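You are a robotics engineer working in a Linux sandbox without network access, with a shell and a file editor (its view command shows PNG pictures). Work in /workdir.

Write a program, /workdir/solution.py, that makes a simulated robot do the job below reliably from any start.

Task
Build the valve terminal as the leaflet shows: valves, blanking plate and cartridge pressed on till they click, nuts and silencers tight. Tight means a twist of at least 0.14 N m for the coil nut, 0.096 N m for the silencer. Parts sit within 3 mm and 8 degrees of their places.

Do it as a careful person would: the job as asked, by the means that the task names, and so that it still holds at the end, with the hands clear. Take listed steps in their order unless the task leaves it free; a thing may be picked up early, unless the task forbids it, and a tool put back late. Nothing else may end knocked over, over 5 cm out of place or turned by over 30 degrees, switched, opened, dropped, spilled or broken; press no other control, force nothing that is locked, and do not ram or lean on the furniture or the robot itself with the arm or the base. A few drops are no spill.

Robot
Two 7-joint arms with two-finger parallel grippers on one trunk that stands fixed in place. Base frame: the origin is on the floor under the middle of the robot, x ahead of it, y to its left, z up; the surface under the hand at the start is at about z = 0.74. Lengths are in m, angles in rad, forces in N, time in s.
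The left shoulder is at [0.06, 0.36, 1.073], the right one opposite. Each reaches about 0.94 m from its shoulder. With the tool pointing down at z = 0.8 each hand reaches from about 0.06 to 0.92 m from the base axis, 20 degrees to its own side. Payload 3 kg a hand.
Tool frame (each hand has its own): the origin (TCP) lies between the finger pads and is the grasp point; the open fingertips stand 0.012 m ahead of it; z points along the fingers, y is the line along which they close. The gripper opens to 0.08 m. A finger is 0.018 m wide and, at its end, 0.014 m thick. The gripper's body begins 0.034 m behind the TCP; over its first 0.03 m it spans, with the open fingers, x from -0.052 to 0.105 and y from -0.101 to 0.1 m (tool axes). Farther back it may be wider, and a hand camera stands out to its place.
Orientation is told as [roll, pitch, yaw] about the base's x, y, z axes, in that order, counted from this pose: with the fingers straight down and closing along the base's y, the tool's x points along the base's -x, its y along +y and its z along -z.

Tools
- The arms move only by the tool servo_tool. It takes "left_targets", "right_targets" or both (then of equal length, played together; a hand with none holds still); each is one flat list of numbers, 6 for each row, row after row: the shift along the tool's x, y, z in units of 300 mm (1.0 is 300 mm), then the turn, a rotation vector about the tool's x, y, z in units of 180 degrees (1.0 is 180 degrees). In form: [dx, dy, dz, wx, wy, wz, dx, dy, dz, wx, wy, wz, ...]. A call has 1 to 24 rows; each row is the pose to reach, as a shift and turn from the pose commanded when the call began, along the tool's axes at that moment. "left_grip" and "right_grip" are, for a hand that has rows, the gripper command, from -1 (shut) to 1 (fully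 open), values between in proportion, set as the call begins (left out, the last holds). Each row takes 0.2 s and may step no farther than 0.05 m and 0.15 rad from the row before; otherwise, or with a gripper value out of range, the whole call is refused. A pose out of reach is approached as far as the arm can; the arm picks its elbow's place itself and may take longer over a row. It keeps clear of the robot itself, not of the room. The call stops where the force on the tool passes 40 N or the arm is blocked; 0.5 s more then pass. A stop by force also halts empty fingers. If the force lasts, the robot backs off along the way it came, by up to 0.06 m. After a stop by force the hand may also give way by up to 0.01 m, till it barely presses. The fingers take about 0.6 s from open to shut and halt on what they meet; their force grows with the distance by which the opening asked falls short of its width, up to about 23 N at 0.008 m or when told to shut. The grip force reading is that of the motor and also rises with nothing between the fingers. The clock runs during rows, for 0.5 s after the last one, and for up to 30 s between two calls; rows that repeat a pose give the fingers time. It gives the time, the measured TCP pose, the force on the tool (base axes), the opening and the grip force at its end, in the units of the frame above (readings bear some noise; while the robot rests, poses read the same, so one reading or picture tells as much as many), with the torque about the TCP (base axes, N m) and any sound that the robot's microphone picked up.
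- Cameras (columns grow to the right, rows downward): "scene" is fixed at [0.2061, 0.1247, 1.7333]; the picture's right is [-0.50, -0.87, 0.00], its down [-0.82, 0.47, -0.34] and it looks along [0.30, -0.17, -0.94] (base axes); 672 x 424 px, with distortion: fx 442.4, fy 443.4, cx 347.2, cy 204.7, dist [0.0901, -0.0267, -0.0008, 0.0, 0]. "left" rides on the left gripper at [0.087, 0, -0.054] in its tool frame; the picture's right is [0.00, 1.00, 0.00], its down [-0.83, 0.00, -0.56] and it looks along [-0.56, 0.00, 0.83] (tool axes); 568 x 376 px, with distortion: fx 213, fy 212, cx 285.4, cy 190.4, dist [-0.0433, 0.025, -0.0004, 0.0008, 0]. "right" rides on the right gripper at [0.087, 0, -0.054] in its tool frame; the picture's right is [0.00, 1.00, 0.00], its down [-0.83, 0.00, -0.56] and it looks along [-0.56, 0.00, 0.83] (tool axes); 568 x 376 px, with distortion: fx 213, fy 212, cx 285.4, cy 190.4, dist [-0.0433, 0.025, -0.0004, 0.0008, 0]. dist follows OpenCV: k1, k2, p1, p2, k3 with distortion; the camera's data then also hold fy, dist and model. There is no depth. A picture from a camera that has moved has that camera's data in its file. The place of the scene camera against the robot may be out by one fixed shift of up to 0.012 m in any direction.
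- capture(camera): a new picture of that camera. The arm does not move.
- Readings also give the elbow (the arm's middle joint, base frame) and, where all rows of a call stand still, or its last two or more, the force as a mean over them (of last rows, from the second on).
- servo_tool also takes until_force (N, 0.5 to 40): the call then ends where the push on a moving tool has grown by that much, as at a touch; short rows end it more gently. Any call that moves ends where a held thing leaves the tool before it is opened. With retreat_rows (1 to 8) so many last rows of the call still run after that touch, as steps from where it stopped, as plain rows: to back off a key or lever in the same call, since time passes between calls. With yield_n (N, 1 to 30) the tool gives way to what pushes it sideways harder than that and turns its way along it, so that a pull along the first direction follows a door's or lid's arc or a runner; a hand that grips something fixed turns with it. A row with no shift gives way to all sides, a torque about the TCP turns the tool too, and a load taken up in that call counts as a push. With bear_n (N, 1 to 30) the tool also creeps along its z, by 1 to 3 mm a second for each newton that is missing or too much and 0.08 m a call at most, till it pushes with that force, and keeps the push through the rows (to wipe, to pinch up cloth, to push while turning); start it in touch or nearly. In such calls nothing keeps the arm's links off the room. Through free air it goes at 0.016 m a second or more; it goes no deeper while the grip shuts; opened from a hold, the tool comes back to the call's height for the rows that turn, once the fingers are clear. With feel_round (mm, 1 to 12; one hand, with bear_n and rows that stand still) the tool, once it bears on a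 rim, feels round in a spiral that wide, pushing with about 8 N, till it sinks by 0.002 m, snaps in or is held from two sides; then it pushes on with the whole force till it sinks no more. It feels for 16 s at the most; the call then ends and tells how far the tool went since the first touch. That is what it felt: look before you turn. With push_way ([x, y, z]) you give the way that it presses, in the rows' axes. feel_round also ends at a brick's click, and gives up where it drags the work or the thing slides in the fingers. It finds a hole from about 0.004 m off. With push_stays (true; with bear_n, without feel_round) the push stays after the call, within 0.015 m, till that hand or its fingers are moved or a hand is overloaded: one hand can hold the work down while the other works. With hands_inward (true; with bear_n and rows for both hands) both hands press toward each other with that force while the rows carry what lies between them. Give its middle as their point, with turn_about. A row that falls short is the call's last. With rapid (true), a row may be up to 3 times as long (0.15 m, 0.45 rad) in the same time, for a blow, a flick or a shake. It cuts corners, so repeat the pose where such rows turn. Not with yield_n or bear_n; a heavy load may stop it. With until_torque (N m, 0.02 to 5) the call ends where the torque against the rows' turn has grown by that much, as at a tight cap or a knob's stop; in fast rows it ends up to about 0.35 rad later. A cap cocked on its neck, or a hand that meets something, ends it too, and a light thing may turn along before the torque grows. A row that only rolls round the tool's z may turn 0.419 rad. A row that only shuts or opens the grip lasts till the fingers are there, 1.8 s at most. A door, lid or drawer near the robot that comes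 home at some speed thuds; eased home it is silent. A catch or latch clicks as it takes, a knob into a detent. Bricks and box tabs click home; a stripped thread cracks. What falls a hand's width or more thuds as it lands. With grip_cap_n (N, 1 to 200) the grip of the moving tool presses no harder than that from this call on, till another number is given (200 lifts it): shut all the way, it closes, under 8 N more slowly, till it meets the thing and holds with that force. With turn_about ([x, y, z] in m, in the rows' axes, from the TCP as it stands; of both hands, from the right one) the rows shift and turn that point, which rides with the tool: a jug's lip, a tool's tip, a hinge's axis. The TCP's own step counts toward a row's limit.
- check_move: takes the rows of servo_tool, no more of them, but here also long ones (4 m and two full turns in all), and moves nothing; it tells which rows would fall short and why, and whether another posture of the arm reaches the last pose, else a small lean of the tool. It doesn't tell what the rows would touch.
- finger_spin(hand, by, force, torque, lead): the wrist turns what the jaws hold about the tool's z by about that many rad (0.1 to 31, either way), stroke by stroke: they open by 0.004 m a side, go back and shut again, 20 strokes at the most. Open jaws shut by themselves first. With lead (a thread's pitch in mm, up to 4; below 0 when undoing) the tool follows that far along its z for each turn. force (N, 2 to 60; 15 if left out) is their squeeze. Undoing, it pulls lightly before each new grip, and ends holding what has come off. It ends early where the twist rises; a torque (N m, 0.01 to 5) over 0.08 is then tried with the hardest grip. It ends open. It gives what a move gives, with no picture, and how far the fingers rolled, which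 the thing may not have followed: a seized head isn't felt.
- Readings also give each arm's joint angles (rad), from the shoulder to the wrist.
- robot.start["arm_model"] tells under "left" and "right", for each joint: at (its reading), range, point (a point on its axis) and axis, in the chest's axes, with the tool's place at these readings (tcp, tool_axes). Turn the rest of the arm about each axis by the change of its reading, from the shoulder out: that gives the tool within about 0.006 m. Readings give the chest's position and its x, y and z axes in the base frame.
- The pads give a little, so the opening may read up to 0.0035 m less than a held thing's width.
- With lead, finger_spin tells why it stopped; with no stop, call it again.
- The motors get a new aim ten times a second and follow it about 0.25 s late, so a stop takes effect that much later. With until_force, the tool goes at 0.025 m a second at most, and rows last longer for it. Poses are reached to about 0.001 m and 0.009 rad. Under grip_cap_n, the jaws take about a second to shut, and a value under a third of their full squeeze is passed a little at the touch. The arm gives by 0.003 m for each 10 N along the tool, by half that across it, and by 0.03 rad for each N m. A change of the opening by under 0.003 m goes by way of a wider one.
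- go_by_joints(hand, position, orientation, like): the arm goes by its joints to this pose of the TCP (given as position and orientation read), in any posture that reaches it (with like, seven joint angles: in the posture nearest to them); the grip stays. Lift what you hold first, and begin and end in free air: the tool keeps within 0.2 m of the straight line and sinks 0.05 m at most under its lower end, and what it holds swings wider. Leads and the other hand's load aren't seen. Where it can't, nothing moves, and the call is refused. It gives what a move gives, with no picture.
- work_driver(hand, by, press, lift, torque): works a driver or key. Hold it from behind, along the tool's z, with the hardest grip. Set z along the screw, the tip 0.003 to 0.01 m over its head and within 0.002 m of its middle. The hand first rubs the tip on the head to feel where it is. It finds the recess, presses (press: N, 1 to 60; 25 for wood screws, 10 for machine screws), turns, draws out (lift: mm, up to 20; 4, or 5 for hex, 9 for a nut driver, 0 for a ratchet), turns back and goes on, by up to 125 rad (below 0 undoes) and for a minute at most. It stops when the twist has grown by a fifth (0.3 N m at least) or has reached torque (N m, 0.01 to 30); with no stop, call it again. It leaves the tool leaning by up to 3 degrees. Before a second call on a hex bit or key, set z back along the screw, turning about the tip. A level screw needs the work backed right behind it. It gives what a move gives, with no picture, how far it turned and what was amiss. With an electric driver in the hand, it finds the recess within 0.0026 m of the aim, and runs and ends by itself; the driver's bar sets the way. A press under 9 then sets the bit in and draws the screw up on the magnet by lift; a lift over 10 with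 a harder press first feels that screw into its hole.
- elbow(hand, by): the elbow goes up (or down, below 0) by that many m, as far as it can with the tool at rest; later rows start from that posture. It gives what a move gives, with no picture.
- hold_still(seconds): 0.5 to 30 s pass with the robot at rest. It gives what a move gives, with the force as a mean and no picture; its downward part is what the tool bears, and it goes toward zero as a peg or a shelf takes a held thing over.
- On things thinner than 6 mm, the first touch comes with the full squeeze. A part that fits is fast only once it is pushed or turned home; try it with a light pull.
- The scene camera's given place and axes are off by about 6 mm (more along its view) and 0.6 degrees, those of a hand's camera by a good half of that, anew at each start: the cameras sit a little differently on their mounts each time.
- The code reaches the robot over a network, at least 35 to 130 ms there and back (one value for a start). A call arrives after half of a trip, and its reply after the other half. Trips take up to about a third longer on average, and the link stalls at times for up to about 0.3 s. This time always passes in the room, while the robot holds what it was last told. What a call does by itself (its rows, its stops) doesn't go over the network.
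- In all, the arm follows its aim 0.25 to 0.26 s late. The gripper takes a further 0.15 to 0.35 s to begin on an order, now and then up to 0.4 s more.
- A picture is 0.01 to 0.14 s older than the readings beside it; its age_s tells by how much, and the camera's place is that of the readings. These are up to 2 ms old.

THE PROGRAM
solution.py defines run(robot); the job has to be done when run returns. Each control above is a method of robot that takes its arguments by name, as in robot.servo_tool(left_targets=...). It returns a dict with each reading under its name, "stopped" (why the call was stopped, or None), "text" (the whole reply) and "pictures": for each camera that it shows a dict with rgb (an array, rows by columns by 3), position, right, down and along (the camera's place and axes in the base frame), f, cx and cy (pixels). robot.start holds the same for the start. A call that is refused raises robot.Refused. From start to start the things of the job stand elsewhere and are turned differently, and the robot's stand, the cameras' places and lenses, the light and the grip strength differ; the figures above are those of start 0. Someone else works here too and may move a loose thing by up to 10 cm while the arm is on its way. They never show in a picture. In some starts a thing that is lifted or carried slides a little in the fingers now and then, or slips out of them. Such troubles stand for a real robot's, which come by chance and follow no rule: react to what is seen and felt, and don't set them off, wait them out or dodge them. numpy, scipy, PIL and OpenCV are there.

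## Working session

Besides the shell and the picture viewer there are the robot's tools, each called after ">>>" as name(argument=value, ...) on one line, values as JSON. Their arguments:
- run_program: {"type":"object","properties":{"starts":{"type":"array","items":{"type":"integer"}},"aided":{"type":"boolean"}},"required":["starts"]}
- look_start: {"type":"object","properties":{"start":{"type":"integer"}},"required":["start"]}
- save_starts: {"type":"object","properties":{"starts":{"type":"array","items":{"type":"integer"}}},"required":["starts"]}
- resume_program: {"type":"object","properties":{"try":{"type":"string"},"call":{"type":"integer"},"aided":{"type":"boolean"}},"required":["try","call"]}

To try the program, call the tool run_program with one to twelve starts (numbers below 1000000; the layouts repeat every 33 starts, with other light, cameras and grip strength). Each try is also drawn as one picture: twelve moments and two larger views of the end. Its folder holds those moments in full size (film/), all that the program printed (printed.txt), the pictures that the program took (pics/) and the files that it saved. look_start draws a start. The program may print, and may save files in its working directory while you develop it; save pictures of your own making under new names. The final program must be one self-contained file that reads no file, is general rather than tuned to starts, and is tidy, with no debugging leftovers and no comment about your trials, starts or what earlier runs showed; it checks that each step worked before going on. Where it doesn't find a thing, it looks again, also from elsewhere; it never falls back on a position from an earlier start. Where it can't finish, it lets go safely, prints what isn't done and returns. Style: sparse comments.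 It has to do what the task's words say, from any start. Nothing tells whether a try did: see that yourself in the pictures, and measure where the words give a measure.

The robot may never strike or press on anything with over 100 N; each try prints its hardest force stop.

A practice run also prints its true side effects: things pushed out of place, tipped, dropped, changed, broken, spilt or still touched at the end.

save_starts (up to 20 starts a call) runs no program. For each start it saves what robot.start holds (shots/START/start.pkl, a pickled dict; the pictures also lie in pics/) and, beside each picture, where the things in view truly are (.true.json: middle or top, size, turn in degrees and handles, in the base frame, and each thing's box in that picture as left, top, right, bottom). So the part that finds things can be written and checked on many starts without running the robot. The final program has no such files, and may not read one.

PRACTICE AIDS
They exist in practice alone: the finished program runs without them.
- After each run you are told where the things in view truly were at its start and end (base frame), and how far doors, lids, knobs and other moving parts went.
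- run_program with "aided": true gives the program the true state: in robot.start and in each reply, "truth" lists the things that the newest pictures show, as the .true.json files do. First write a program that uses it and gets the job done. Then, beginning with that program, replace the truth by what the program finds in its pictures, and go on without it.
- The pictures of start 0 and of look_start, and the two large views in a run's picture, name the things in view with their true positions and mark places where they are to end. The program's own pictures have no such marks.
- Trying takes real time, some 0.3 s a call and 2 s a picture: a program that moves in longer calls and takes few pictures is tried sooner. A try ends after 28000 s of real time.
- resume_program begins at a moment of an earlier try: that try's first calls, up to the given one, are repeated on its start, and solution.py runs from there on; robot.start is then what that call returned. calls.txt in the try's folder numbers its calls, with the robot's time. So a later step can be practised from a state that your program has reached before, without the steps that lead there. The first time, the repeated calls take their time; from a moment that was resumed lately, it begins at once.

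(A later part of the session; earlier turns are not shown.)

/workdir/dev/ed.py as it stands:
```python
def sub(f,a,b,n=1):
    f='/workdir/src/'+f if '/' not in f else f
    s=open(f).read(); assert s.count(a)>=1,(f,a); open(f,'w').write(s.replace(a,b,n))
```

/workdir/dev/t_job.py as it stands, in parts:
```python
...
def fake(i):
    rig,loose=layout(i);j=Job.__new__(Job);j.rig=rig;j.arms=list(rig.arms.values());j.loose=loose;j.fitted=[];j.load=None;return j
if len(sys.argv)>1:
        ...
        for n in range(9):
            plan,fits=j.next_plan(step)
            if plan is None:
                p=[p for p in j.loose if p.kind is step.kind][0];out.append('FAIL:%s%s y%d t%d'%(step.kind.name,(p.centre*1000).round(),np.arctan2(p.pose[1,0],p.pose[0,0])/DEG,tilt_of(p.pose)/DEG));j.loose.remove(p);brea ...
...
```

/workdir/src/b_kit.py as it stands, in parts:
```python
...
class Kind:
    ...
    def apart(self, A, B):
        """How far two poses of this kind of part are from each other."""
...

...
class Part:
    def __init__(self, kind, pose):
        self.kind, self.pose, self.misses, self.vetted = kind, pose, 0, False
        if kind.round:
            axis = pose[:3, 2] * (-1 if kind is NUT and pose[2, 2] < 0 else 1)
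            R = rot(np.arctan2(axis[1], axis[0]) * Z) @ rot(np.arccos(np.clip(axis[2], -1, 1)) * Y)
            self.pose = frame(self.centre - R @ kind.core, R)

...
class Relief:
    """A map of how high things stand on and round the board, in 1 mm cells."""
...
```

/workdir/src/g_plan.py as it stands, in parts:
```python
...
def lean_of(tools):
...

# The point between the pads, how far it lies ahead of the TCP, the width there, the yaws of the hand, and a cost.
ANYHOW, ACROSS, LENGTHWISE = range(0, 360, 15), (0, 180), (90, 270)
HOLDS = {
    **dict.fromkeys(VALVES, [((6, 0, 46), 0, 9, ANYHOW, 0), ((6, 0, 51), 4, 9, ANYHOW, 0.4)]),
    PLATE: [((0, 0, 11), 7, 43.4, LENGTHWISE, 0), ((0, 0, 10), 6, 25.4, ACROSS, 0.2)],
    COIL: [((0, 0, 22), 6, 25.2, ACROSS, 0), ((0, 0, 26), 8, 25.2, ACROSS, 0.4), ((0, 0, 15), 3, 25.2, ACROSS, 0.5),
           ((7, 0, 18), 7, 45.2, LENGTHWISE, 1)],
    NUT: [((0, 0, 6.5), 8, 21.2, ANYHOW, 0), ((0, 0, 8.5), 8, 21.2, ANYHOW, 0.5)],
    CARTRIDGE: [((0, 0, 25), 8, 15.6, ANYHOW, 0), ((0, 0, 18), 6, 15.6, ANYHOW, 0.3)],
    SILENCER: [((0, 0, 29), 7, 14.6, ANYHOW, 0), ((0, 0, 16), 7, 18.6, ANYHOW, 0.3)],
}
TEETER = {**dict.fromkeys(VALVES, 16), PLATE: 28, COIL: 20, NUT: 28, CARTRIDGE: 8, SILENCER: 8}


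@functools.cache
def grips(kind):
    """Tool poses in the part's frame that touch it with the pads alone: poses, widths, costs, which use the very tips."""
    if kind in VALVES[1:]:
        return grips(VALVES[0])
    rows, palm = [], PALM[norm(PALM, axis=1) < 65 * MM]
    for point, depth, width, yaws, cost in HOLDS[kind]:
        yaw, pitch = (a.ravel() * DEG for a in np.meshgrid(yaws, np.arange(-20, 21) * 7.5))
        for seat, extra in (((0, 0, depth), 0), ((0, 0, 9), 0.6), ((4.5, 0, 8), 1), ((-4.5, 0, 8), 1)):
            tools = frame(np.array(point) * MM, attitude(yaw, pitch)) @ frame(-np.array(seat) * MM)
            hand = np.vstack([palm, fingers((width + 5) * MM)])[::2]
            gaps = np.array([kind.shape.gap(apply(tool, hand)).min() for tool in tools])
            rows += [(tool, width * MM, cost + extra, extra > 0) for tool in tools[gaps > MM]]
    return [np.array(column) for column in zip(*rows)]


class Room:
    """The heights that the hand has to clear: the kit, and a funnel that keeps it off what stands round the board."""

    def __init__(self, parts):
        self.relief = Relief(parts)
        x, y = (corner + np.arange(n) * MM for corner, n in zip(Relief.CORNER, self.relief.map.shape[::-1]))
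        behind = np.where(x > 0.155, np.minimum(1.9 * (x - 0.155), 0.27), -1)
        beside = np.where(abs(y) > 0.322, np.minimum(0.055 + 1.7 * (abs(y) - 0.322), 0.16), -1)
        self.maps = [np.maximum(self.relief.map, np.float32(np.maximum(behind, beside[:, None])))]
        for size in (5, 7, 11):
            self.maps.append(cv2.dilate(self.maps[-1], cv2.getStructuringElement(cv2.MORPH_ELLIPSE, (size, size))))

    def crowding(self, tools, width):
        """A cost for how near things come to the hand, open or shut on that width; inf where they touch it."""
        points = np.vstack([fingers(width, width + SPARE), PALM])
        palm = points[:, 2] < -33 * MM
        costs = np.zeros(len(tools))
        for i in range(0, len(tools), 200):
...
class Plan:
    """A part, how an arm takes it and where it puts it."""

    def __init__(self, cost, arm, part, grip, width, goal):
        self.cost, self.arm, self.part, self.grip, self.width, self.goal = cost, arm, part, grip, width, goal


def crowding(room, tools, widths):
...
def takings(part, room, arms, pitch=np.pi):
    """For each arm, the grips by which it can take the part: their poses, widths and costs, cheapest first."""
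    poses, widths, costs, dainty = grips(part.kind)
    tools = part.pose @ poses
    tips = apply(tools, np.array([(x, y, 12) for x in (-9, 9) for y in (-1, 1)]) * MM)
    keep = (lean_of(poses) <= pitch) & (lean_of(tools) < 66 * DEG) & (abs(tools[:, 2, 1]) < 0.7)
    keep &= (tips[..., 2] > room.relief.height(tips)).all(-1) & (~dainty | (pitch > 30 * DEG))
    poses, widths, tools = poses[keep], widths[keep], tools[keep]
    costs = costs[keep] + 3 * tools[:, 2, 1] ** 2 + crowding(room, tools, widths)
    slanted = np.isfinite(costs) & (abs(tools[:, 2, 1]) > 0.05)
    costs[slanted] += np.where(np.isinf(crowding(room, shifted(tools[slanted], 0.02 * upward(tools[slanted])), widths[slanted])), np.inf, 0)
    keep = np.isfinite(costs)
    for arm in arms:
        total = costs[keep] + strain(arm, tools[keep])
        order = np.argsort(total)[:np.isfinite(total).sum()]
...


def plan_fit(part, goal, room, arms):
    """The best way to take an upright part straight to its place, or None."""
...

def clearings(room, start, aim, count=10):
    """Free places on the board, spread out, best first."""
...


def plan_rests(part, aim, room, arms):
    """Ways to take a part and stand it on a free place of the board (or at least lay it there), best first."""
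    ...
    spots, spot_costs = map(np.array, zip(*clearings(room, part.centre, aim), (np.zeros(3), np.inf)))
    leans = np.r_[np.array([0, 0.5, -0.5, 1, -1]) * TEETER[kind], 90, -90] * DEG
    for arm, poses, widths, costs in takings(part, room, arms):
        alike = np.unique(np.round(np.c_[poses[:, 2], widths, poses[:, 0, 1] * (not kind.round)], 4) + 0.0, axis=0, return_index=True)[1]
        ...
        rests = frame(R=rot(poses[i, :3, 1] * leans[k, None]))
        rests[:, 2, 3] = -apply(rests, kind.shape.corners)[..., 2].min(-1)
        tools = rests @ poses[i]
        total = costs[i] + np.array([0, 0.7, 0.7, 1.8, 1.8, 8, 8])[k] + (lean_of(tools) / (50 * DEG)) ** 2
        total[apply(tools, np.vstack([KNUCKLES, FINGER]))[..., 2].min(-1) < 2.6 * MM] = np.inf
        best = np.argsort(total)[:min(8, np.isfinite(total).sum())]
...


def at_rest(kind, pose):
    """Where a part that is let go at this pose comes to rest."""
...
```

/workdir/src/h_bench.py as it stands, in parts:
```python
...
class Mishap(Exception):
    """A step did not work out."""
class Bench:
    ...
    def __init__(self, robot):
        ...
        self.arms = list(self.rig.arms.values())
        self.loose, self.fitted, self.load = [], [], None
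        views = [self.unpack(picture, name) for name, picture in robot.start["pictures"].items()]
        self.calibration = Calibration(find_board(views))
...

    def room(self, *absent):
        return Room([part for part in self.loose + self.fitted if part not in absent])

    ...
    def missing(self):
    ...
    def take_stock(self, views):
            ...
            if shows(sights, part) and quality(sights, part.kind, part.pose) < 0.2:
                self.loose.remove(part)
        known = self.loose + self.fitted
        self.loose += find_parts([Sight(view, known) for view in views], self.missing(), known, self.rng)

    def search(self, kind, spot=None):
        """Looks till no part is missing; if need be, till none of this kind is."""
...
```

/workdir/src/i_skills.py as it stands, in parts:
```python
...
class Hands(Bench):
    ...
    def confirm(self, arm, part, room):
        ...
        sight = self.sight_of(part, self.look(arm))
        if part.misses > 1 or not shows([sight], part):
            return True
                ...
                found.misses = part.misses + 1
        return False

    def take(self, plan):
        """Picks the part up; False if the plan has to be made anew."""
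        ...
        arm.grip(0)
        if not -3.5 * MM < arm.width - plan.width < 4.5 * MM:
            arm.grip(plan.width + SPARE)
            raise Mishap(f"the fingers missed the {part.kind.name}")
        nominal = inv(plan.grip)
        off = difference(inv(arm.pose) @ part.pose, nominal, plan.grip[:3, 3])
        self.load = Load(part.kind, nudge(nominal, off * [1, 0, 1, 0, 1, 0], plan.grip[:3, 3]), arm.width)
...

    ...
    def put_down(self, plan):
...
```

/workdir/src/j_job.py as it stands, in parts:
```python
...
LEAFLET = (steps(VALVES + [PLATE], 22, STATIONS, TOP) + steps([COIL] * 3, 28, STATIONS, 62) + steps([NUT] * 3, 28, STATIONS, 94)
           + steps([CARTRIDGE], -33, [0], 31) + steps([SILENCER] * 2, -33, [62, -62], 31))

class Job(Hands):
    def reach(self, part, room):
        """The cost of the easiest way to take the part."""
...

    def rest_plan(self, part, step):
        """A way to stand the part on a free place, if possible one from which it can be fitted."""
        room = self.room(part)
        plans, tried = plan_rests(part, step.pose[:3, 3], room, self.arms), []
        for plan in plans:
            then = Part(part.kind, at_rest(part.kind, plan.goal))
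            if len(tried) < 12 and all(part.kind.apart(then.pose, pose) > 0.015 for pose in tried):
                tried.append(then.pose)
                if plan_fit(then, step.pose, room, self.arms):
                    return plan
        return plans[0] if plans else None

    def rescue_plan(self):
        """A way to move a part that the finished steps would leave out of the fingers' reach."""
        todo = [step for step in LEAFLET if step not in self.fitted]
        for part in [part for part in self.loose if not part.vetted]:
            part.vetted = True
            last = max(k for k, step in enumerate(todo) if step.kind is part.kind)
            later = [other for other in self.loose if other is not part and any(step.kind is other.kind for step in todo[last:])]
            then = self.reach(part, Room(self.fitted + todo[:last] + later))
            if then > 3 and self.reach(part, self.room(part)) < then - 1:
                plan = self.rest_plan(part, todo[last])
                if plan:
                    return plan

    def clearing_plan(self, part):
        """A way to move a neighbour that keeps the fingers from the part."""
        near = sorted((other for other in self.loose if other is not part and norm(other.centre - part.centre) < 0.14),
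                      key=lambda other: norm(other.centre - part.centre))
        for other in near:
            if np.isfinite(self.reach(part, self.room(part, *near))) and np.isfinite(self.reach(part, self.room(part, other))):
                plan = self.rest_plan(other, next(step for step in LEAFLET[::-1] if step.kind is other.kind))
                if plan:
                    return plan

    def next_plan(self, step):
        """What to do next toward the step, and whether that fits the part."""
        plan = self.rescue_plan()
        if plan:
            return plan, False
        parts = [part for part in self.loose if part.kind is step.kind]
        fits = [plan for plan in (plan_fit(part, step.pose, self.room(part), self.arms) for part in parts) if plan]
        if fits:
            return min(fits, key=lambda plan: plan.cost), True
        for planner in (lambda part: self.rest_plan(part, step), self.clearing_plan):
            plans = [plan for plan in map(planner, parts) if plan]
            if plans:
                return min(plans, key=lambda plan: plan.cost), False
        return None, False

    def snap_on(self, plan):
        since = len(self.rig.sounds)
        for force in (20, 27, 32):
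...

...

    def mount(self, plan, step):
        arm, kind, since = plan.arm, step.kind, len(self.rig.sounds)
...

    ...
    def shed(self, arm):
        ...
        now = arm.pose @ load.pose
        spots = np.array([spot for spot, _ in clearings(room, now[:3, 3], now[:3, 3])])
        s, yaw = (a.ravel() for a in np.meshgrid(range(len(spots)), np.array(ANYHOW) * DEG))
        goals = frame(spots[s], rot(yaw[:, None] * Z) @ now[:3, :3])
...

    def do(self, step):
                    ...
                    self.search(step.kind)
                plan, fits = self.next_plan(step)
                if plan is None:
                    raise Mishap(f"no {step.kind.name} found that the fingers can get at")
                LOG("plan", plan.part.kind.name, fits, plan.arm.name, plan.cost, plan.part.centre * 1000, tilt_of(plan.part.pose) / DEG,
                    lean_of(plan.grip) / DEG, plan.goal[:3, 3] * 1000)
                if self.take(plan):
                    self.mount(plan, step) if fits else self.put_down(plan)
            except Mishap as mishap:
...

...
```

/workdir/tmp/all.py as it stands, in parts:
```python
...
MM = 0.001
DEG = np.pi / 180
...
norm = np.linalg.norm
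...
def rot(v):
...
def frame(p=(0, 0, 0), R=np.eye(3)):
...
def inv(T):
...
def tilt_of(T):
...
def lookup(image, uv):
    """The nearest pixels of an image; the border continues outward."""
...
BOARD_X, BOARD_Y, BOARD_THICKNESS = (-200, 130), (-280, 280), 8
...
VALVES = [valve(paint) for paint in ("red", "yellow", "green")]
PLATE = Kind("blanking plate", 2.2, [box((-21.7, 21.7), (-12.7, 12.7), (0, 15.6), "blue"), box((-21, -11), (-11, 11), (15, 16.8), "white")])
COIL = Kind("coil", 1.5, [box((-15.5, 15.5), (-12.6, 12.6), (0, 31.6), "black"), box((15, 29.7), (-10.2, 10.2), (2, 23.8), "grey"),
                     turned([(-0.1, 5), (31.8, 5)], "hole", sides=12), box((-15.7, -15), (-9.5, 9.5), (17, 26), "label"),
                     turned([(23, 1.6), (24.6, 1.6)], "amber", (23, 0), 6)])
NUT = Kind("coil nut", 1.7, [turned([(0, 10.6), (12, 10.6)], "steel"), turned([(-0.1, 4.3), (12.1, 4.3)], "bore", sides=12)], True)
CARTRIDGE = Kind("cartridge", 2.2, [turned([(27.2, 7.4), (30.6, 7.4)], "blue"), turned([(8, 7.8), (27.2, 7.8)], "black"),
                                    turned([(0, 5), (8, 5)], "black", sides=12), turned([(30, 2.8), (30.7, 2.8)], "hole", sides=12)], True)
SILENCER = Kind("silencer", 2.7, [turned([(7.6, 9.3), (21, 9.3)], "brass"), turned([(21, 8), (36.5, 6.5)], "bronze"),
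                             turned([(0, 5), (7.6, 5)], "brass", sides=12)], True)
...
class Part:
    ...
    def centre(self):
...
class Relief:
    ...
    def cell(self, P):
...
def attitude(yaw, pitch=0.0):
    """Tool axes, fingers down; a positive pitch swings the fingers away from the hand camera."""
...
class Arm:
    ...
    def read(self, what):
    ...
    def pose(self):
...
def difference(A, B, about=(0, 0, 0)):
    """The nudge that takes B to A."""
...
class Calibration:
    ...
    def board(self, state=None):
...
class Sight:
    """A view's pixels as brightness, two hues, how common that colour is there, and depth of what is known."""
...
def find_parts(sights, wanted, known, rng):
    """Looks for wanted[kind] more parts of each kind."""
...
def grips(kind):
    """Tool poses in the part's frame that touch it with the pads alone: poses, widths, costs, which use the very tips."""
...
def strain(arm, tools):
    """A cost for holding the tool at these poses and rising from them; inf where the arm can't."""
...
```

```bash
cd /workdir; python3 - <<'E'
exec(open('dev/ed.py').read())
sub('g_plan.py','''    """The heights that the hand has to clear: the kit, and a funnel that keeps it off what stands round the board."""

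    def __init__(self, parts):
        self.relief = Relief(parts)
        x, y = (corner + np.arange(n) * MM for corner, n in zip(Relief.CORNER, self.relief.map.shape[::-1]))
        behind = np.where(x > 0.155, np.minimum(1.9 * (x - 0.155), 0.27), -1)
        beside = np.where(abs(y) > 0.322, np.minimum(0.055 + 1.7 * (abs(y) - 0.322), 0.16), -1)
        self.maps = [np.maximum(self.relief.map, np.float32(np.maximum(behind, beside[:, None])))]
''','''    """The heights that the hand has to clear: the kit, and a funnel for what stands round the board, wider with daring."""

    def __init__(self, parts, daring=0):
        self.relief = Relief(parts)
        x, y = (corner + np.arange(n) * MM for corner, n in zip(Relief.CORNER, self.relief.map.shape[::-1]))
        back, side = x - 0.155 - 0.015 * daring, abs(y)[:, None] - 0.323
        behind = np.where(back > 0, np.minimum(1.9 * back, 0.27), -1)
        beside = np.where((side > 0) & (x > -0.205), 0.053 + (2 * (side - 0.02 * daring)).clip(0, 0.1), -1)
        self.maps = [np.maximum(self.relief.map, np.float32(np.maximum(behind, beside)))]
''')
sub('g_plan.py','''ANYHOW, ACROSS, LENGTHWISE = range(0, 360, 15), (0, 180), (90, 270)
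''','''ANYHOW, ACROSS, LENGTHWISE, ENDWISE = range(0, 360, 15), (0, 180), (90, 270), None
''')
sub('g_plan.py','''((0, 0, 10), 6, 25.4, ACROSS, 0.2)],''','''((0, 0, 10), 6, 25.4, ACROSS, 0.2),
            ((0, 0, 7.8), 4, 15.6, ENDWISE, 2)],''')
sub('g_plan.py','''((7, 0, 18), 7, 45.2, LENGTHWISE, 1)],''','''((7, 0, 18), 7, 45.2, LENGTHWISE, 1), ((0, 0, 15.8), 3, 31.6, ENDWISE, 2)],''')
sub('g_plan.py','''((0, 0, 8.5), 8, 21.2, ANYHOW, 0.5)],''','''((0, 0, 8.5), 8, 21.2, ANYHOW, 0.5), ((0, 0, 6), 6, 12, ENDWISE, 2)],''')
sub('g_plan.py','''((0, 0, 18), 6, 15.6, ANYHOW, 0.3)],''','''((0, 0, 18), 6, 15.6, ANYHOW, 0.3), ((0, 0, 15.3), 7, 30.6, ENDWISE, 2)],''')
sub('g_plan.py','''((0, 0, 16), 7, 18.6, ANYHOW, 0.3)],''','''((0, 0, 16), 7, 18.6, ANYHOW, 0.3), ((0, 0, 18.2), 6, 36.5, ENDWISE, 2)],''')
sub('g_plan.py','''        yaw, pitch = (a.ravel() * DEG for a in np.meshgrid(yaws, np.arange(-20, 21) * 7.5))
''','''        yaw, pitch = (a.ravel() * DEG for a in np.meshgrid(yaws or ACROSS, np.arange(-24, 24) * 7.5))
        axes = attitude(yaw, pitch) if yaws else rot(90 * DEG * X) @ attitude(yaw, pitch)
''')
sub('g_plan.py','tools = frame(np.array(point) * MM, attitude(yaw, pitch)) @','tools = frame(np.array(point) * MM, axes) @')
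sub('g_plan.py','''    leans = np.r_[np.array([0, 0.5, -0.5, 1, -1]) * TEETER[kind], 90, -90] * DEG
''','''    leans = np.r_[np.array([0, 0.5, -0.5, 1, -1]) * TEETER[kind], 90, -90, 0] * DEG
    lying = abs(tilt_of(part.pose) - 90 * DEG) < 25 * DEG
''')
sub('g_plan.py','''        rests[:, 2, 3] = -apply''','''        rests[k == 7, :3, :3] = part.pose[:3, :3]
        rests[:, 2, 3] = -apply''')
sub('g_plan.py','np.array([0, 0.7, 0.7, 1.8, 1.8, 8, 8])[k] + (lean_of(tools) / (50 * DEG)) ** 2\n','np.array([0, 0.7, 0.7, 1.8, 1.8, 8, 8, 7.5 if lying else np.inf])[k] + (lean_of(tools) / (50 * DEG)) ** 2\n        total[(abs(poses[i, 2, 1]) > 0.5) & (k != 7)] = np.inf\n')
sub('g_plan.py','''    costs = costs[keep] + 3 * tools[:, 2, 1] ** 2 + crowding(room, tools, widths)
''','''    costs = costs[keep] + 3 * tools[:, 2, 1] ** 2 + crowding(room, tools, widths)
    for failure in part.failures:
        costs += 4 * np.exp(-norm(difference(tools, failure)[:, 3:], axis=1) ** 2 / 0.3)
''')
sub('b_kit.py','''        self.kind, self.pose, self.misses, self.vetted = kind, pose, 0, False
''','''        self.kind, self.pose = kind, pose
        self.doubts, self.failures, self.vetted = 0, [], False
''')
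sub('h_bench.py','''        self.loose, self.fitted, self.load = [], [], None
''','''        self.loose, self.gone, self.fitted, self.load, self.daring = [], [], [], None, 0
''')
sub('h_bench.py','if part not in absent])','if part not in absent], self.daring)')
sub('h_bench.py','''                self.loose.remove(part)
        known = self.loose + self.fitted
        self.loose += find_parts([Sight(view, known) for view in views], self.missing(), known, self.rng)
''','''                self.forget(part)
        known = self.loose + self.fitted
        for part in find_parts([Sight(view, known) for view in views], self.missing(), known, self.rng):
            self.loose.append(part)
            for old in self.gone:
                if old.kind is part.kind and part.kind.apart(old.pose, part.pose) < 4 * MM:
                    part.doubts, part.failures = old.doubts, old.failures

    def forget(self, part):
        self.loose.remove(part)
        self.gone.append(part)
''')
s=open('src/i_skills.py').read();a=s.index("        self.loose.remove(part)\n        before");b=s.index("        return False\n\n    def take(")
open('src/i_skills.py','w').write(s[:a]+"        part.doubts += 1\n        self.forget(part)\n        self.search(part.kind, part.centre)\n"+s[b:])
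sub('i_skills.py','part.misses > 1','part.doubts > 1')
sub('i_skills.py','''        self.loose.remove(part)
        for goal''','''        part.failures.append(pick)
        self.forget(part)
        for goal''')
sub('i_skills.py','''        nominal = inv(plan.grip)
''','''        self.gone.remove(part)
        nominal = inv(plan.grip)
''')
sub('j_job.py','''        plans, tried = plan_rests(part, step.pose[:3, 3], room, self.arms), []
        for plan in plans:
            then = Part(part.kind, at_rest(part.kind, plan.goal))
            if len(tried) < 12 and all(part.kind.apart(then.pose, pose) > 0.015 for pose in tried):
                tried.append(then.pose)
                if plan_fit(then, step.pose, room, self.arms):
                    return plan
        return plans[0] if plans else None
''','''        plans, tried = plan_rests(part, step.pose[:3, 3], room, self.arms), []
        for plan in plans:
            if len(tried) < 10 and all(part.kind.apart(plan.goal, other.goal) > 0.015 for other in tried):
                tried.append(plan)
                fit = plan_fit(Part(part.kind, at_rest(part.kind, plan.goal)), step.pose, room, self.arms)
                plan.then = fit.cost if fit else 20
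                if plan.then < AWKWARD:
                    break
        return min(tried, key=lambda plan: plan.cost + 2 * plan.then, default=None)
''')
sub('j_job.py','''class Job(Hands):
''','''AWKWARD = 4.0


class Job(Hands):
''')
sub('j_job.py','''31))


AWKWARD''','''31))
AWKWARD''')
sub('g_plan.py','''        self.cost, self.arm, self.part, self.grip, self.width, self.goal = cost, arm, part, grip, width, goal
''','''        self.cost, self.arm, self.part, self.grip, self.width, self.goal = cost, arm, part, grip, width, goal
        self.then = None
''')
sub('g_plan.py','''"""A part, how an arm takes it and where it puts it."""''','''"""A part, how an arm takes it and where it puts it; then is the cost of fitting it from there, if it is only put down."""''')
s=open('src/j_job.py').read();a=s.index("    def rescue_plan");b=s.index("    def snap_on")
open('src/j_job.py','w').write(s[:a]+'''    def rescue_plan(self):
        """A way to move a part that the coming steps would put out of the fingers' reach."""
        todo = [step for step in LEAFLET if step not in self.fitted]
        for part in [part for part in self.loose if not part.vetted]:
            part.vetted = True
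            last = max(k for k, step in enumerate(todo) if step.kind is part.kind)
            later = [other for other in self.loose if other is not part and any(step.kind is other.kind for step in todo[last:])]
            for self.daring in DARING:
                then = self.reach(part, Room(self.fitted + todo[:last] + later, self.daring))
                now = self.reach(part, self.room(part)) if then > 3 else then
                if np.isfinite(now):
                    plan = now < then - 1 and self.rest_plan(part, todo[last])
                    if plan:
                        return plan
                    break

    def clearing_plan(self, part):
        """A way to move a neighbour that keeps the fingers from the part."""
        near = sorted((other for other in self.loose if other is not part and norm(other.centre - part.centre) < 0.14),
                      key=lambda other: norm(other.centre - part.centre))
        for count, other in enumerate(near, 1):
            if np.isfinite(self.reach(part, self.room(part, *near[:count]))):
                return self.rest_plan(other, next(step for step in LEAFLET[::-1] if step.kind is other.kind))

    def next_plan(self, step):
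        def best(plans):
            return min(filter(None, plans), key=lambda plan: plan.cost + 2 * (plan.then or 0), default=None)

        rescue, parts = self.rescue_plan(), [part for part in self.loose if part.kind is step.kind]
        if rescue:
            return rescue
        for self.daring in DARING:
            fit = best(plan_fit(part, step.pose, self.room(part), self.arms) for part in parts)
            if fit and fit.cost < AWKWARD:
                return fit
            rest = best(self.rest_plan(part, step) for part in parts)
            plan = fit if fit and not (rest and rest.then < fit.cost - 1) else rest or best(map(self.clearing_plan, parts))
            if plan:
                return plan
        raise Mishap(f"found no {step.kind.name} that the fingers can get at")

'''+s[b:])
sub('j_job.py','AWKWARD = 4.0\n','AWKWARD = 4.0\nDARING = range(4)\n')
sub('j_job.py','''                plan, fits = self.next_plan(step)
                if plan is None:
                    raise Mishap(f"no {step.kind.name} found that the fingers can get at")
''','''                plan = self.next_plan(step)
''')
sub('j_job.py','plan.part.kind.name, fits, plan.arm.name','plan.part.kind.name, plan.then, self.daring, plan.arm.name')
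sub('j_job.py','self.mount(plan, step) if fits else self.put_down(plan)','''finish = functools.partial(self.mount, step) if plan.then is None else self.put_down
                    finish(plan)''')
sub('j_job.py','def mount(self, plan, step)','def mount(self, step, plan)')
sub('dev/t_job.py','''            plan,fits=j.next_plan(step)
''','''            try: plan=j.next_plan(step);fits=plan.then is None
            except Mishap: plan=None
            if j.daring: out.append('D%d'%j.daring)
''')
sub('dev/t_job.py','j.load=None;','j.load=None;j.daring=0;')
E
(python3 dev/t_job.py "(1,3,5,6,8,9,10,11,14,19)" > tmp/p1.txt 2>&1 & python3 dev/t_job.py "(21,22,23,24,26,30,32,7,13)" > tmp/p2.txt 2>&1; wait); cat tmp/p1.txt tmp/p2.txt
```

```text
1 43s gre[14>0 c1.7] bla[0>0 c1.1] coi[18>0 c1.2] nut[0>14 c6.9]
3 23s bla[0>0 c1.5] coi[90>90 c10.2] coi[90>90 c9.6] coi[90>20 c6.3]
5 34s yel[15>0 c2.9] gre[0>0 c2.7] coi[0>0 c3.9] D3 FAIL:coil[108.   7.  16.] y-43 t0 nut[0>0 c2.5] sil[0>0 c4.6]
6 25s bla[14>0 c1.2] sil[89>89 c16.0] sil[89>89 c8.7] sil[89>8 c7.8]
8 34s gre[0>0 c1.7] bla[0>0 c1.3] bla!4.7/15 coi!4.5/15 coi[0>0 c5.6] coi!4.1/15
9 33s bla[0>0 c1.3] coi[16>0 c1.3] coi[25>0 c2.5] coi[0>0 c3.2] nut[0>14 c7.0]
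10 23s bla[0>0 c0.8] coi[16>0 c0.9] coi[0>0 c3.7]
11 24s sil[0>0 c2.2] bla[0>0 c1.1] coi[0>0 c3.6]
14 26s nut[0>0 c4.1] yel[18>0 c1.8] D2 bla[0>0 c3.7]
19 33s nut[0>14 c6.5] nut[0>0 c3.2] red[20>0 c1.6] bla[0>0 c2.1] coi[0>0 c4.9] nut[32>13 c2.7]
21 53s gre[0>0 c3.6] D1 bla[0>14 c4.8] coi[16>0 c1.1] D3 FAIL:coil nut[121. -96.   6.] y0 t0
22 21s red[15>8 c5.3] bla[0>0 c1.3]
23 37s nut[0>0 c3.7] gre[15>0 c0.9] D1 bla[0>0 c4.1] coi[17>0 c1.4] nut[0>14 c4.6]
24 25s bla[12>0 c1.1] nut[39>0 c3.3]
26 26s red[15>0 c4.4] gre[31>0 c1.8] bla[0>0 c2.4]
30 22s coi[0>0 c3.3] red[90>8 c4.4] bla[0>0 c1.1]
32 40s coi[0>0 c2.0] nut[0>0 c2.0] bla[0>0 c1.7] gre[15>8 c6.0] coi[15>0 c0.8] coi[18>0 c1.5] nut[0>14 c4.2]
7 26s coi[0>0 c1.7] yel[90>90 c9.1] yel[90>7 c6.0]
13 52s sil[0>0 c1.7] red[15>0 c0.8] gre[15>0 c0.8] bla[0>0 c2.6] sil[0>0 c1.2] nut[23>27 c8.1]
```

```bash
cd /workdir; cat > tmp/dbg.py <<'E'
import sys;sys.argv=['x']
exec(open('dev/t_job.py').read())
for i,c in ((21,(121,-96)),(5,(108,7))):
    j=fake(i);p=min(j.loose,key=lambda p:norm(p.centre[:2]*1000-c))
    print(i,[(o.kind.name,(o.centre*1000).round()) for o in j.loose if norm(o.centre-p.centre)<0.16])
    for j.daring in range(4): print(j.reach(p,j.room(p)),j.reach(p,j.room(*j.loose)))
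    room=j.room(*j.loose)
    poses,widths,costs,d=grips(p.kind);tools=p.pose@poses;k=lean_of(tools)<60*DEG;tools=tools[k];widths=widths[k]
    cr=crowding(room,tools,widths)
    for a in j.arms:
        s=strain(a,tools);print(a.name,len(tools),np.isfinite(cr).sum(),np.isfinite(s).sum(),np.isfinite(s+cr).sum())
        ok=np.isfinite(s);print(sorted(set((int(round(np.arctan2(-T[0,1],T[1,1])/DEG)),int(round(-np.arcsin(T[2,0])/DEG))) for T in tools[ok&(lean_of(tools)<31*DEG)])))
E
python3 tmp/dbg.py
```

```text
21 [('green valve', array([ 92., -29.,  12.])), ('coil nut', array([121., -96.,   6.])), ('cartridge', array([ 117., -211.,   29.]))]
inf inf
inf 3.095025409331662
inf 3.095025409331662
inf 3.095025409331662
left 3264 398 0 0
[]
right 3264 398 452 3
[(-165, -30), (-165, -22), (-150, -23), (-15, 22), (-15, 30), (0, 22), (0, 30), (15, 22), (15, 30), (30, 22), (30, 30), (45, 22), (45, 30), (60, 30), (165, -30), (165, -22), (180, -30), (180, -22)]
5 [('coil', array([108.,   7.,  16.])), ('silencer', array([ 92., 136.,  14.]))]
inf inf
inf inf
inf inf
inf inf
left 544 187 0 0
[]
right 544 187 25 0
[(46, 15), (46, 22), (46, 30)]
```

```bash
cd /workdir; python3 - <<'E'
exec(open('dev/ed.py').read())
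s=open('src/g_plan.py').read();a=s.index("# The point between the pads");b=s.index("TEETER =")
open('src/g_plan.py','w').write(s[:a]+'''# The point between the pads, how far it lies ahead of the TCP, the width there, the yaws of the hand, and a cost.
# Holds that cost 2 or more only serve to move a part.
ANYHOW, ACROSS, LENGTHWISE, ASKEW, ENDWISE = range(0, 360, 15), (0, 180), (90, 270), (-18, 18, 162, 198), None
HOLDS = {
    **dict.fromkeys(VALVES, [((6, 0, 46), 0, 9, ANYHOW, 0), ((6, 0, 51), 4, 9, ANYHOW, 0.4)]),
    PLATE: [((0, 0, 11), 7, 43.4, LENGTHWISE, 0), ((0, 0, 10), 6, 25.4, ACROSS, 0.2), ((0, 0, 10), 6, 32.5, ASKEW, 3),
            ((0, 0, 7.8), 4, 15.6, ENDWISE, 2)],
    COIL: [((0, 0, 22), 6, 25.2, ACROSS, 0), ((0, 0, 26), 8, 25.2, ACROSS, 0.4), ((0, 0, 15), 3, 25.2, ACROSS, 0.5),
           ((7, 0, 18), 7, 45.2, LENGTHWISE, 1), ((0, 0, 25), 7, 32.3, ASKEW, 3), ((0, 0, 15.8), 3, 31.6, ENDWISE, 2)],
    NUT: [((0, 0, 6.5), 8, 21.2, ANYHOW, 0), ((0, 0, 8.5), 8, 21.2, ANYHOW, 0.5), ((0, 0, 6), 6, 12, ENDWISE, 2)],
    CARTRIDGE: [((0, 0, 25), 8, 15.6, ANYHOW, 0), ((0, 0, 18), 6, 15.6, ANYHOW, 0.3), ((0, 0, 15.3), 7, 30.6, ENDWISE, 2)],
    SILENCER: [((0, 0, 29), 7, 14.6, ANYHOW, 0), ((0, 0, 16), 7, 18.6, ANYHOW, 0.3), ((0, 0, 18.2), 6, 36.5, ENDWISE, 2)],
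}
'''+s[b:])
sub('g_plan.py','cost + extra, extra > 0)','cost + extra, extra > 0 or cost >= 2)')
sub('g_plan.py','poses, widths, costs, which use the very tips','poses, widths, costs, which are makeshift')
sub('g_plan.py','costs, dainty =','costs, makeshift =')
sub('g_plan.py','~dainty','~makeshift')
sub('i_skills.py','if not -3.5 * MM < arm.width - plan.width < 4.5 * MM:','if not 0.7 * plan.width < arm.width < plan.width + 4.5 * MM:')
sub('j_job.py','''                if np.isfinite(now):
                    plan = now < then - 1 and self.rest_plan(part, todo[last])
                    if plan:
                        return plan
                    break
''','''                plan = now < then - 1 and self.rest_plan(part, todo[last]) if np.isfinite(now) else self.clearing_plan(part)
                if plan:
                    part.vetted = False
                    return plan
                if np.isfinite(now):
                    break
''')
E
(python3 dev/t_job.py "(5,14,6)" > tmp/p1.txt 2>&1 & python3 dev/t_job.py "(21,23)" > tmp/p2.txt 2>&1; wait); cat tmp/p1.txt tmp/p2.txt
cat > dev/z_dev.py <<'E'


import pickle, time, traceback
_log = open("log.txt", "w")
_stream = open("replies.pkl", "wb")
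_state = dict(t=0, n=0)


def LOG(*a):
    with np.printoptions(precision=2, suppress=True, linewidth=200):
        print("%4d %6.1f" % (_state["n"], _state["t"]), *["%.2f" % x if isinstance(x, float) else x for x in a], file=_log, flush=True)


class Recorder:
    def __init__(self, robot):
        self.robot, self.start, self.Refused = robot, robot.start, robot.Refused
        pickle.dump(dict(robot.start), _stream)

    def __getattr__(self, name):
        def call(**k):
            _state["n"] += 1
            try:
                r = getattr(self.robot, name)(**k)
            except self.Refused as e:
                pickle.dump((name, k, str(e)), _stream)
                LOG("REFUSED", name, e)
                raise
            _state["t"] = r.get("time_s", _state["t"])
            lean = dict(r, pictures={c: dict(p, rgb=None) for c, p in r.get("pictures", {}).items()})
            pickle.dump((name, k, lean), _stream)
            _stream.flush()
            if r["stopped"] and "as was asked" not in r["stopped"] and "torque grew" not in r["stopped"]:
                LOG("STOP", r["stopped"][:160])
            for line in r["text"].splitlines():
                if line.startswith("heard"):
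                    LOG(line)
            return r
        return call


_run, _print = run, print


def print(*a, **k):
    _print(*a, **k)
    if "file" not in k:
        LOG("PRINT", *a)


def run(robot):
    try:
        _run(Recorder(robot))
    except Exception:
        LOG(traceback.format_exc())
        print("CRASH", traceback.format_exc()[-600:])
    print("sim %.0f s, cpu %.0f s, %d calls" % (_state["t"], time.process_time(), _state["n"]))
E
cat > dev/build.sh <<'E'
#!/bin/bash
cd /workdir
if [ "$1" = final ]; then python3 dev/strip.py; else cat src/*.py dev/z_dev.py > solution.py; fi
python3 -m py_compile solution.py && wc -l solution.py
E
chmod +x dev/build.sh; dev/build.sh
```

```text
5 49s coi[0>0 c6.2] yel[15>0 c2.9] gre[0>0 c2.7] coi[0>0 c1.8] coi[0>0 c3.9] nut[0>0 c2.5] sil[0>0 c4.6]
14 27s nut[0>0 c4.1] yel[18>0 c1.8] bla[0>14 c7.5]
6 40s yel[0>0 c1.0] yel[0>0 c0.8] yel[0>0 c0.8] red[0>0 c1.3] bla[14>0 c1.2] sil[89>89 c16.0] sil[89>89 c8.7] sil[89>8 c7.8]
21 46s D1 gre[0>0 c3.4] D1 nut[0>0 c5.1] bla[0>14 c9.0] coi[16>0 c1.2]
23 37s nut[0>0 c3.7] bla[0>0 c7.0] gre[15>0 c0.9] coi[17>0 c1.4] nut[0>14 c4.6]
1780 solution.py
```

```bash
cd /workdir; python3 - <<'E'
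exec(open('dev/ed.py').read())
sub('j_job.py','''    def rest_plan(self, part, step):
        """A way to stand the part on a free place, if possible one from which it can be fitted."""
        room = self.room(part)
        plans, tried = plan_rests(part, step.pose[:3, 3], room, self.arms), []
''','''    def rest_plan(self, part, step, shun=()):
        """A way to stand the part on a free place, if possible one from which it can be fitted."""
        room = self.room(part)
        plans, tried = plan_rests(part, clearings(room, (part.centre, step.centre), shun), room, self.arms), []
''')
sub('j_job.py','if step.kind is other.kind))\n','if step.kind is other.kind), [part.centre])\n')
sub('j_job.py','''        spots = np.array([spot for spot, _ in clearings(room, now[:3, 3], now[:3, 3])])
''','''        spots = clearings(room, [now[:3, 3]])[0]
''')
s=open('src/g_plan.py').read();a=s.index("def clearings");b=s.index("    leans = np.r_")
open('src/g_plan.py','w').write(s[:a]+'''def clearings(room, near, shun=(), count=10):
    """Free places on the board, spread out, and their costs: they lie near some points and away from others."""
    bare = np.uint8(abs(room.relief.map) < MM / 2)
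    xs, ys = np.arange(BOARD_X[0] + 35, -75, 10) * MM, np.arange(BOARD_Y[0] + 40, BOARD_Y[1] - 39, 10) * MM
    spots = np.stack(np.broadcast_arrays(xs[:, None], ys, 0), -1).reshape(-1, 3)
    free = lookup(cv2.distanceTransform(bare, cv2.DIST_L2, 3), room.relief.cell(spots)) * MM
    costs = 40 * (0.06 - free).clip(0) + 300 * (0.03 - free).clip(0) + sum(2 * norm(spots - p, axis=1) for p in near)
    costs += sum(60 * (0.16 - norm(spots - p, axis=1)).clip(0) for p in shun)
    chosen = []
    for k in np.argsort(costs):
        if len(chosen) < count and free[k] > 0.022 and (norm(spots[chosen] - spots[k], axis=1) > 0.05).all():
            chosen.append(k)
    return spots[chosen], costs[chosen]


def plan_rests(part, places, room, arms):
    """Ways to take a part and stand it on one of the places (or at least lay it there), best first."""
    kind, (spots, spot_costs), plans = part.kind, places, []
'''+s[b:])
E
dev/build.sh; python3 dev/t_job.py "(6,)"
```

```text
1780 solution.py
6 37s yel[0>0 c1.2] red[0>0 c1.9] bla[14>0 c1.2] sil[89>89 c16.0] sil[89>89 c8.7] sil[89>8 c7.8]
```

>>> run_program(starts=[27,25], aided=true)

```text
start 27: the program ran to its end; ended at 1205 s after 752 calls; force stops 1, the hardest at 40 N; side effects: none; picture: runs/014_start27/film.png
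truly, at the start (base frame, m): solenoid coil middle [0.438, -0.203, 0.764], turned 83.0 degrees; solenoid coil middle [0.564, -0.326, 0.764], turned -112.0 degrees; solenoid coil middle [0.659, -0.307, 0.764], turned 69.0 degrees; red valve middle [0.37, 0.007, 0.773], turned -166.0 degrees; yellow valve middle [0.483, -0.006, 0.781], turned -4.0 degrees; green valve middle [0.438, 0.18, 0.781], turned -137.0 degrees; coil nut middle [0.492, -0.088, 0.754], turned -128.0 degrees; coil nut middle [0.37, 0.126, 0.746], turned 144.0 degrees; coil nut middle [0.413, -0.254, 0.754], turned 31.0 degrees; blanking plate middle [0.413, 0.072, 0.756], turned -111.0 degrees; silencer middle [0.562, 0.135, 0.766], turned 74.0 degrees; silencer middle [0.496, -0.167, 0.766], turned -47.0 degrees; supply cartridge middle [0.393, -0.136, 0.763], turned -45.0 degrees; valve manifold middle [0.591, -0.09, 0.77], turned -90.0 degrees; valve kit board middle [0.556, -0.09, 0.748], turned -90.0 degrees; lab shirt middle [0.507, 0.391, 0.79]
truly, at the end (base frame, m): solenoid coil middle [0.626, -0.014, 0.826], turned -89.0 degrees; solenoid coil middle [0.626, -0.064, 0.826], turned -88.0 degrees; solenoid coil middle [0.626, -0.116, 0.826], turned -97.0 degrees; red valve middle [0.613, -0.015, 0.819], turned -88.0 degrees; yellow valve middle [0.613, -0.065, 0.819], turned -92.0 degrees; green valve middle [0.613, -0.115, 0.819], turned -92.0 degrees; coil nut middle [0.619, -0.065, 0.848], turned 94.0 degrees; coil nut middle [0.619, -0.115, 0.848], turned -28.0 degrees; coil nut middle [0.619, -0.015, 0.848], turned -115.0 degrees; blanking plate middle [0.613, -0.165, 0.795], turned -91.0 degrees; silencer middle [0.558, -0.152, 0.798], turned 19.0 degrees; silencer middle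 [0.558, -0.028, 0.798], turned -50.0 degrees; supply cartridge middle [0.558, -0.09, 0.795], turned -58.0 degrees; lab shirt middle [0.507, 0.391, 0.79]; folded lab shirt middle [0.555, -0.544, 0.769], turned -89.0 degrees; folded lab shirt middle [0.572, -0.539, 0.749], turned -91.0 degrees
Retrying: the fingers missed the blanking plate.
The valve terminal is built.
sim 1205 s, cpu 100 s, 752 calls

start 25: the program ran to its end; ended at 894 s after 572 calls; force stops 0; side effects: none; picture: runs/014_start25/film.png
truly, at the start (base frame, m): solenoid coil middle [0.601, -0.169, 0.764], turned -123.0 degrees; solenoid coil middle [0.552, -0.225, 0.764], turned -82.0 degrees; solenoid coil middle [0.57, -0.101, 0.764], turned -57.0 degrees; red valve middle [0.623, 0.167, 0.781], turned -178.0 degrees; yellow valve middle [0.5, 0.212, 0.781], turned 47.0 degrees; green valve middle [0.563, 0.036, 0.781], turned 0.0 degrees; coil nut middle [0.774, 0.246, 0.754], turned 21.0 degrees; coil nut middle [0.613, -0.223, 0.754], turned 24.0 degrees; coil nut middle [0.699, 0.268, 0.754], turned 138.0 degrees; blanking plate middle [0.568, 0.183, 0.756], turned -83.0 degrees; silencer middle [0.783, 0.114, 0.766], turned -95.0 degrees; silencer middle [0.6, -0.029, 0.766], turned 53.0 degrees; supply cartridge middle [0.52, -0.155, 0.763], turned 115.0 degrees; lab shirt middle [0.607, 0.491, 0.79]; valve manifold middle [0.691, 0.01, 0.77], turned -90.0 degrees; valve kit board middle [0.656, 0.01, 0.748], turned -90.0 degrees
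truly, at the end (base frame, m): solenoid coil middle [0.727, 0.084, 0.826], turned -98.0 degrees; solenoid coil middle [0.568, 0.035, 0.788], turned -31.0 degrees; solenoid coil middle [0.727, 0.034, 0.826], turned -91.0 degrees; red valve middle [0.713, 0.085, 0.819], turned -92.0 degrees; yellow valve middle [0.713, 0.035, 0.819], turned -92.0 degrees; green valve middle [0.561, 0.024, 0.781], turned -31.0 degrees; coil nut middle [0.564, 0.029, 0.817], turned -61.0 degrees; coil nut middle [0.719, 0.035, 0.848], turned -59.0 degrees; coil nut middle [0.719, 0.085, 0.85], turned 124.0 degrees; blanking plate middle [0.713, -0.065, 0.795], turned -90.0 degrees; silencer middle [0.772, 0.084, 0.758], turned 10.0 degrees; silencer middle [0.6, -0.029, 0.766], turned 53.0 degrees; supply cartridge middle [0.52, -0.155, 0.763], turned 115.0 degrees; lab shirt middle [0.607, 0.491, 0.79]; folded lab shirt middle [0.655, -0.444, 0.769], turned -89.0 degrees; folded lab shirt middle [0.672, -0.439, 0.749], turned -91.0 degrees
Retrying: the coil did not go on.
Retrying: the coil nut did not go on.
Stopped: the coil nut came down on something.
Not done: coil nut, cartridge, silencer, silencer.
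sim 894 s, cpu 75 s, 572 calls
```

```bash
cd /workdir; ls; wc -l src/*.py; ls runs | tail; cat dev/build.sh; cat dev/z_dev.py; cat dev/ed.py
```

```text
__pycache__
data
dev
pics
runs
shots
solution.py
src
start0
tmp
tools_mont.py
tr.py
  165 src/a_geom.py
  172 src/b_kit.py
  154 src/c_arm.py
  114 src/d_camera.py
   84 src/e_board.py
  187 src/f_find.py
  244 src/g_plan.py
  173 src/h_bench.py
  254 src/i_skills.py
  177 src/j_job.py
 1724 total
013_start2
013_start3
013_start30
013_start4
013_start5
013_start6
013_start7
013_start8
014_start25
014_start27
#!/bin/bash
cd /workdir
if [ "$1" = final ]; then python3 dev/strip.py; else cat src/*.py dev/z_dev.py > solution.py; fi
python3 -m py_compile solution.py && wc -l solution.py


import pickle, time, traceback
_log = open("log.txt", "w")
_stream = open("replies.pkl", "wb")
_state = dict(t=0, n=0)


def LOG(*a):
    with np.printoptions(precision=2, suppress=True, linewidth=200):
        print("%4d %6.1f" % (_state["n"], _state["t"]), *["%.2f" % x if isinstance(x, float) else x for x in a], file=_log, flush=True)


class Recorder:
    def __init__(self, robot):
        self.robot, self.start, self.Refused = robot, robot.start, robot.Refused
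        pickle.dump(dict(robot.start), _stream)

    def __getattr__(self, name):
        def call(**k):
            _state["n"] += 1
            try:
                r = getattr(self.robot, name)(**k)
            except self.Refused as e:
                pickle.dump((name, k, str(e)), _stream)
                LOG("REFUSED", name, e)
                raise
            _state["t"] = r.get("time_s", _state["t"])
            lean = dict(r, pictures={c: dict(p, rgb=None) for c, p in r.get("pictures", {}).items()})
            pickle.dump((name, k, lean), _stream)
            _stream.flush()
            if r["stopped"] and "as was asked" not in r["stopped"] and "torque grew" not in r["stopped"]:
                LOG("STOP", r["stopped"][:160])
            for line in r["text"].splitlines():
                if line.startswith("heard"):
                    LOG(line)
            return r
        return call


_run, _print = run, print


def print(*a, **k):
    _print(*a, **k)
    if "file" not in k:
        LOG("PRINT", *a)


def run(robot):
    try:
        _run(Recorder(robot))
    except Exception:
        LOG(traceback.format_exc())
        print("CRASH", traceback.format_exc()[-600:])
    print("sim %.0f s, cpu %.0f s, %d calls" % (_state["t"], time.process_time(), _state["n"]))
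def sub(f,a,b,n=1):
    f='/workdir/src/'+f if '/' not in f else f
    s=open(f).read(); assert s.count(a)>=1,(f,a); open(f,'w').write(s.replace(a,b,n))
```

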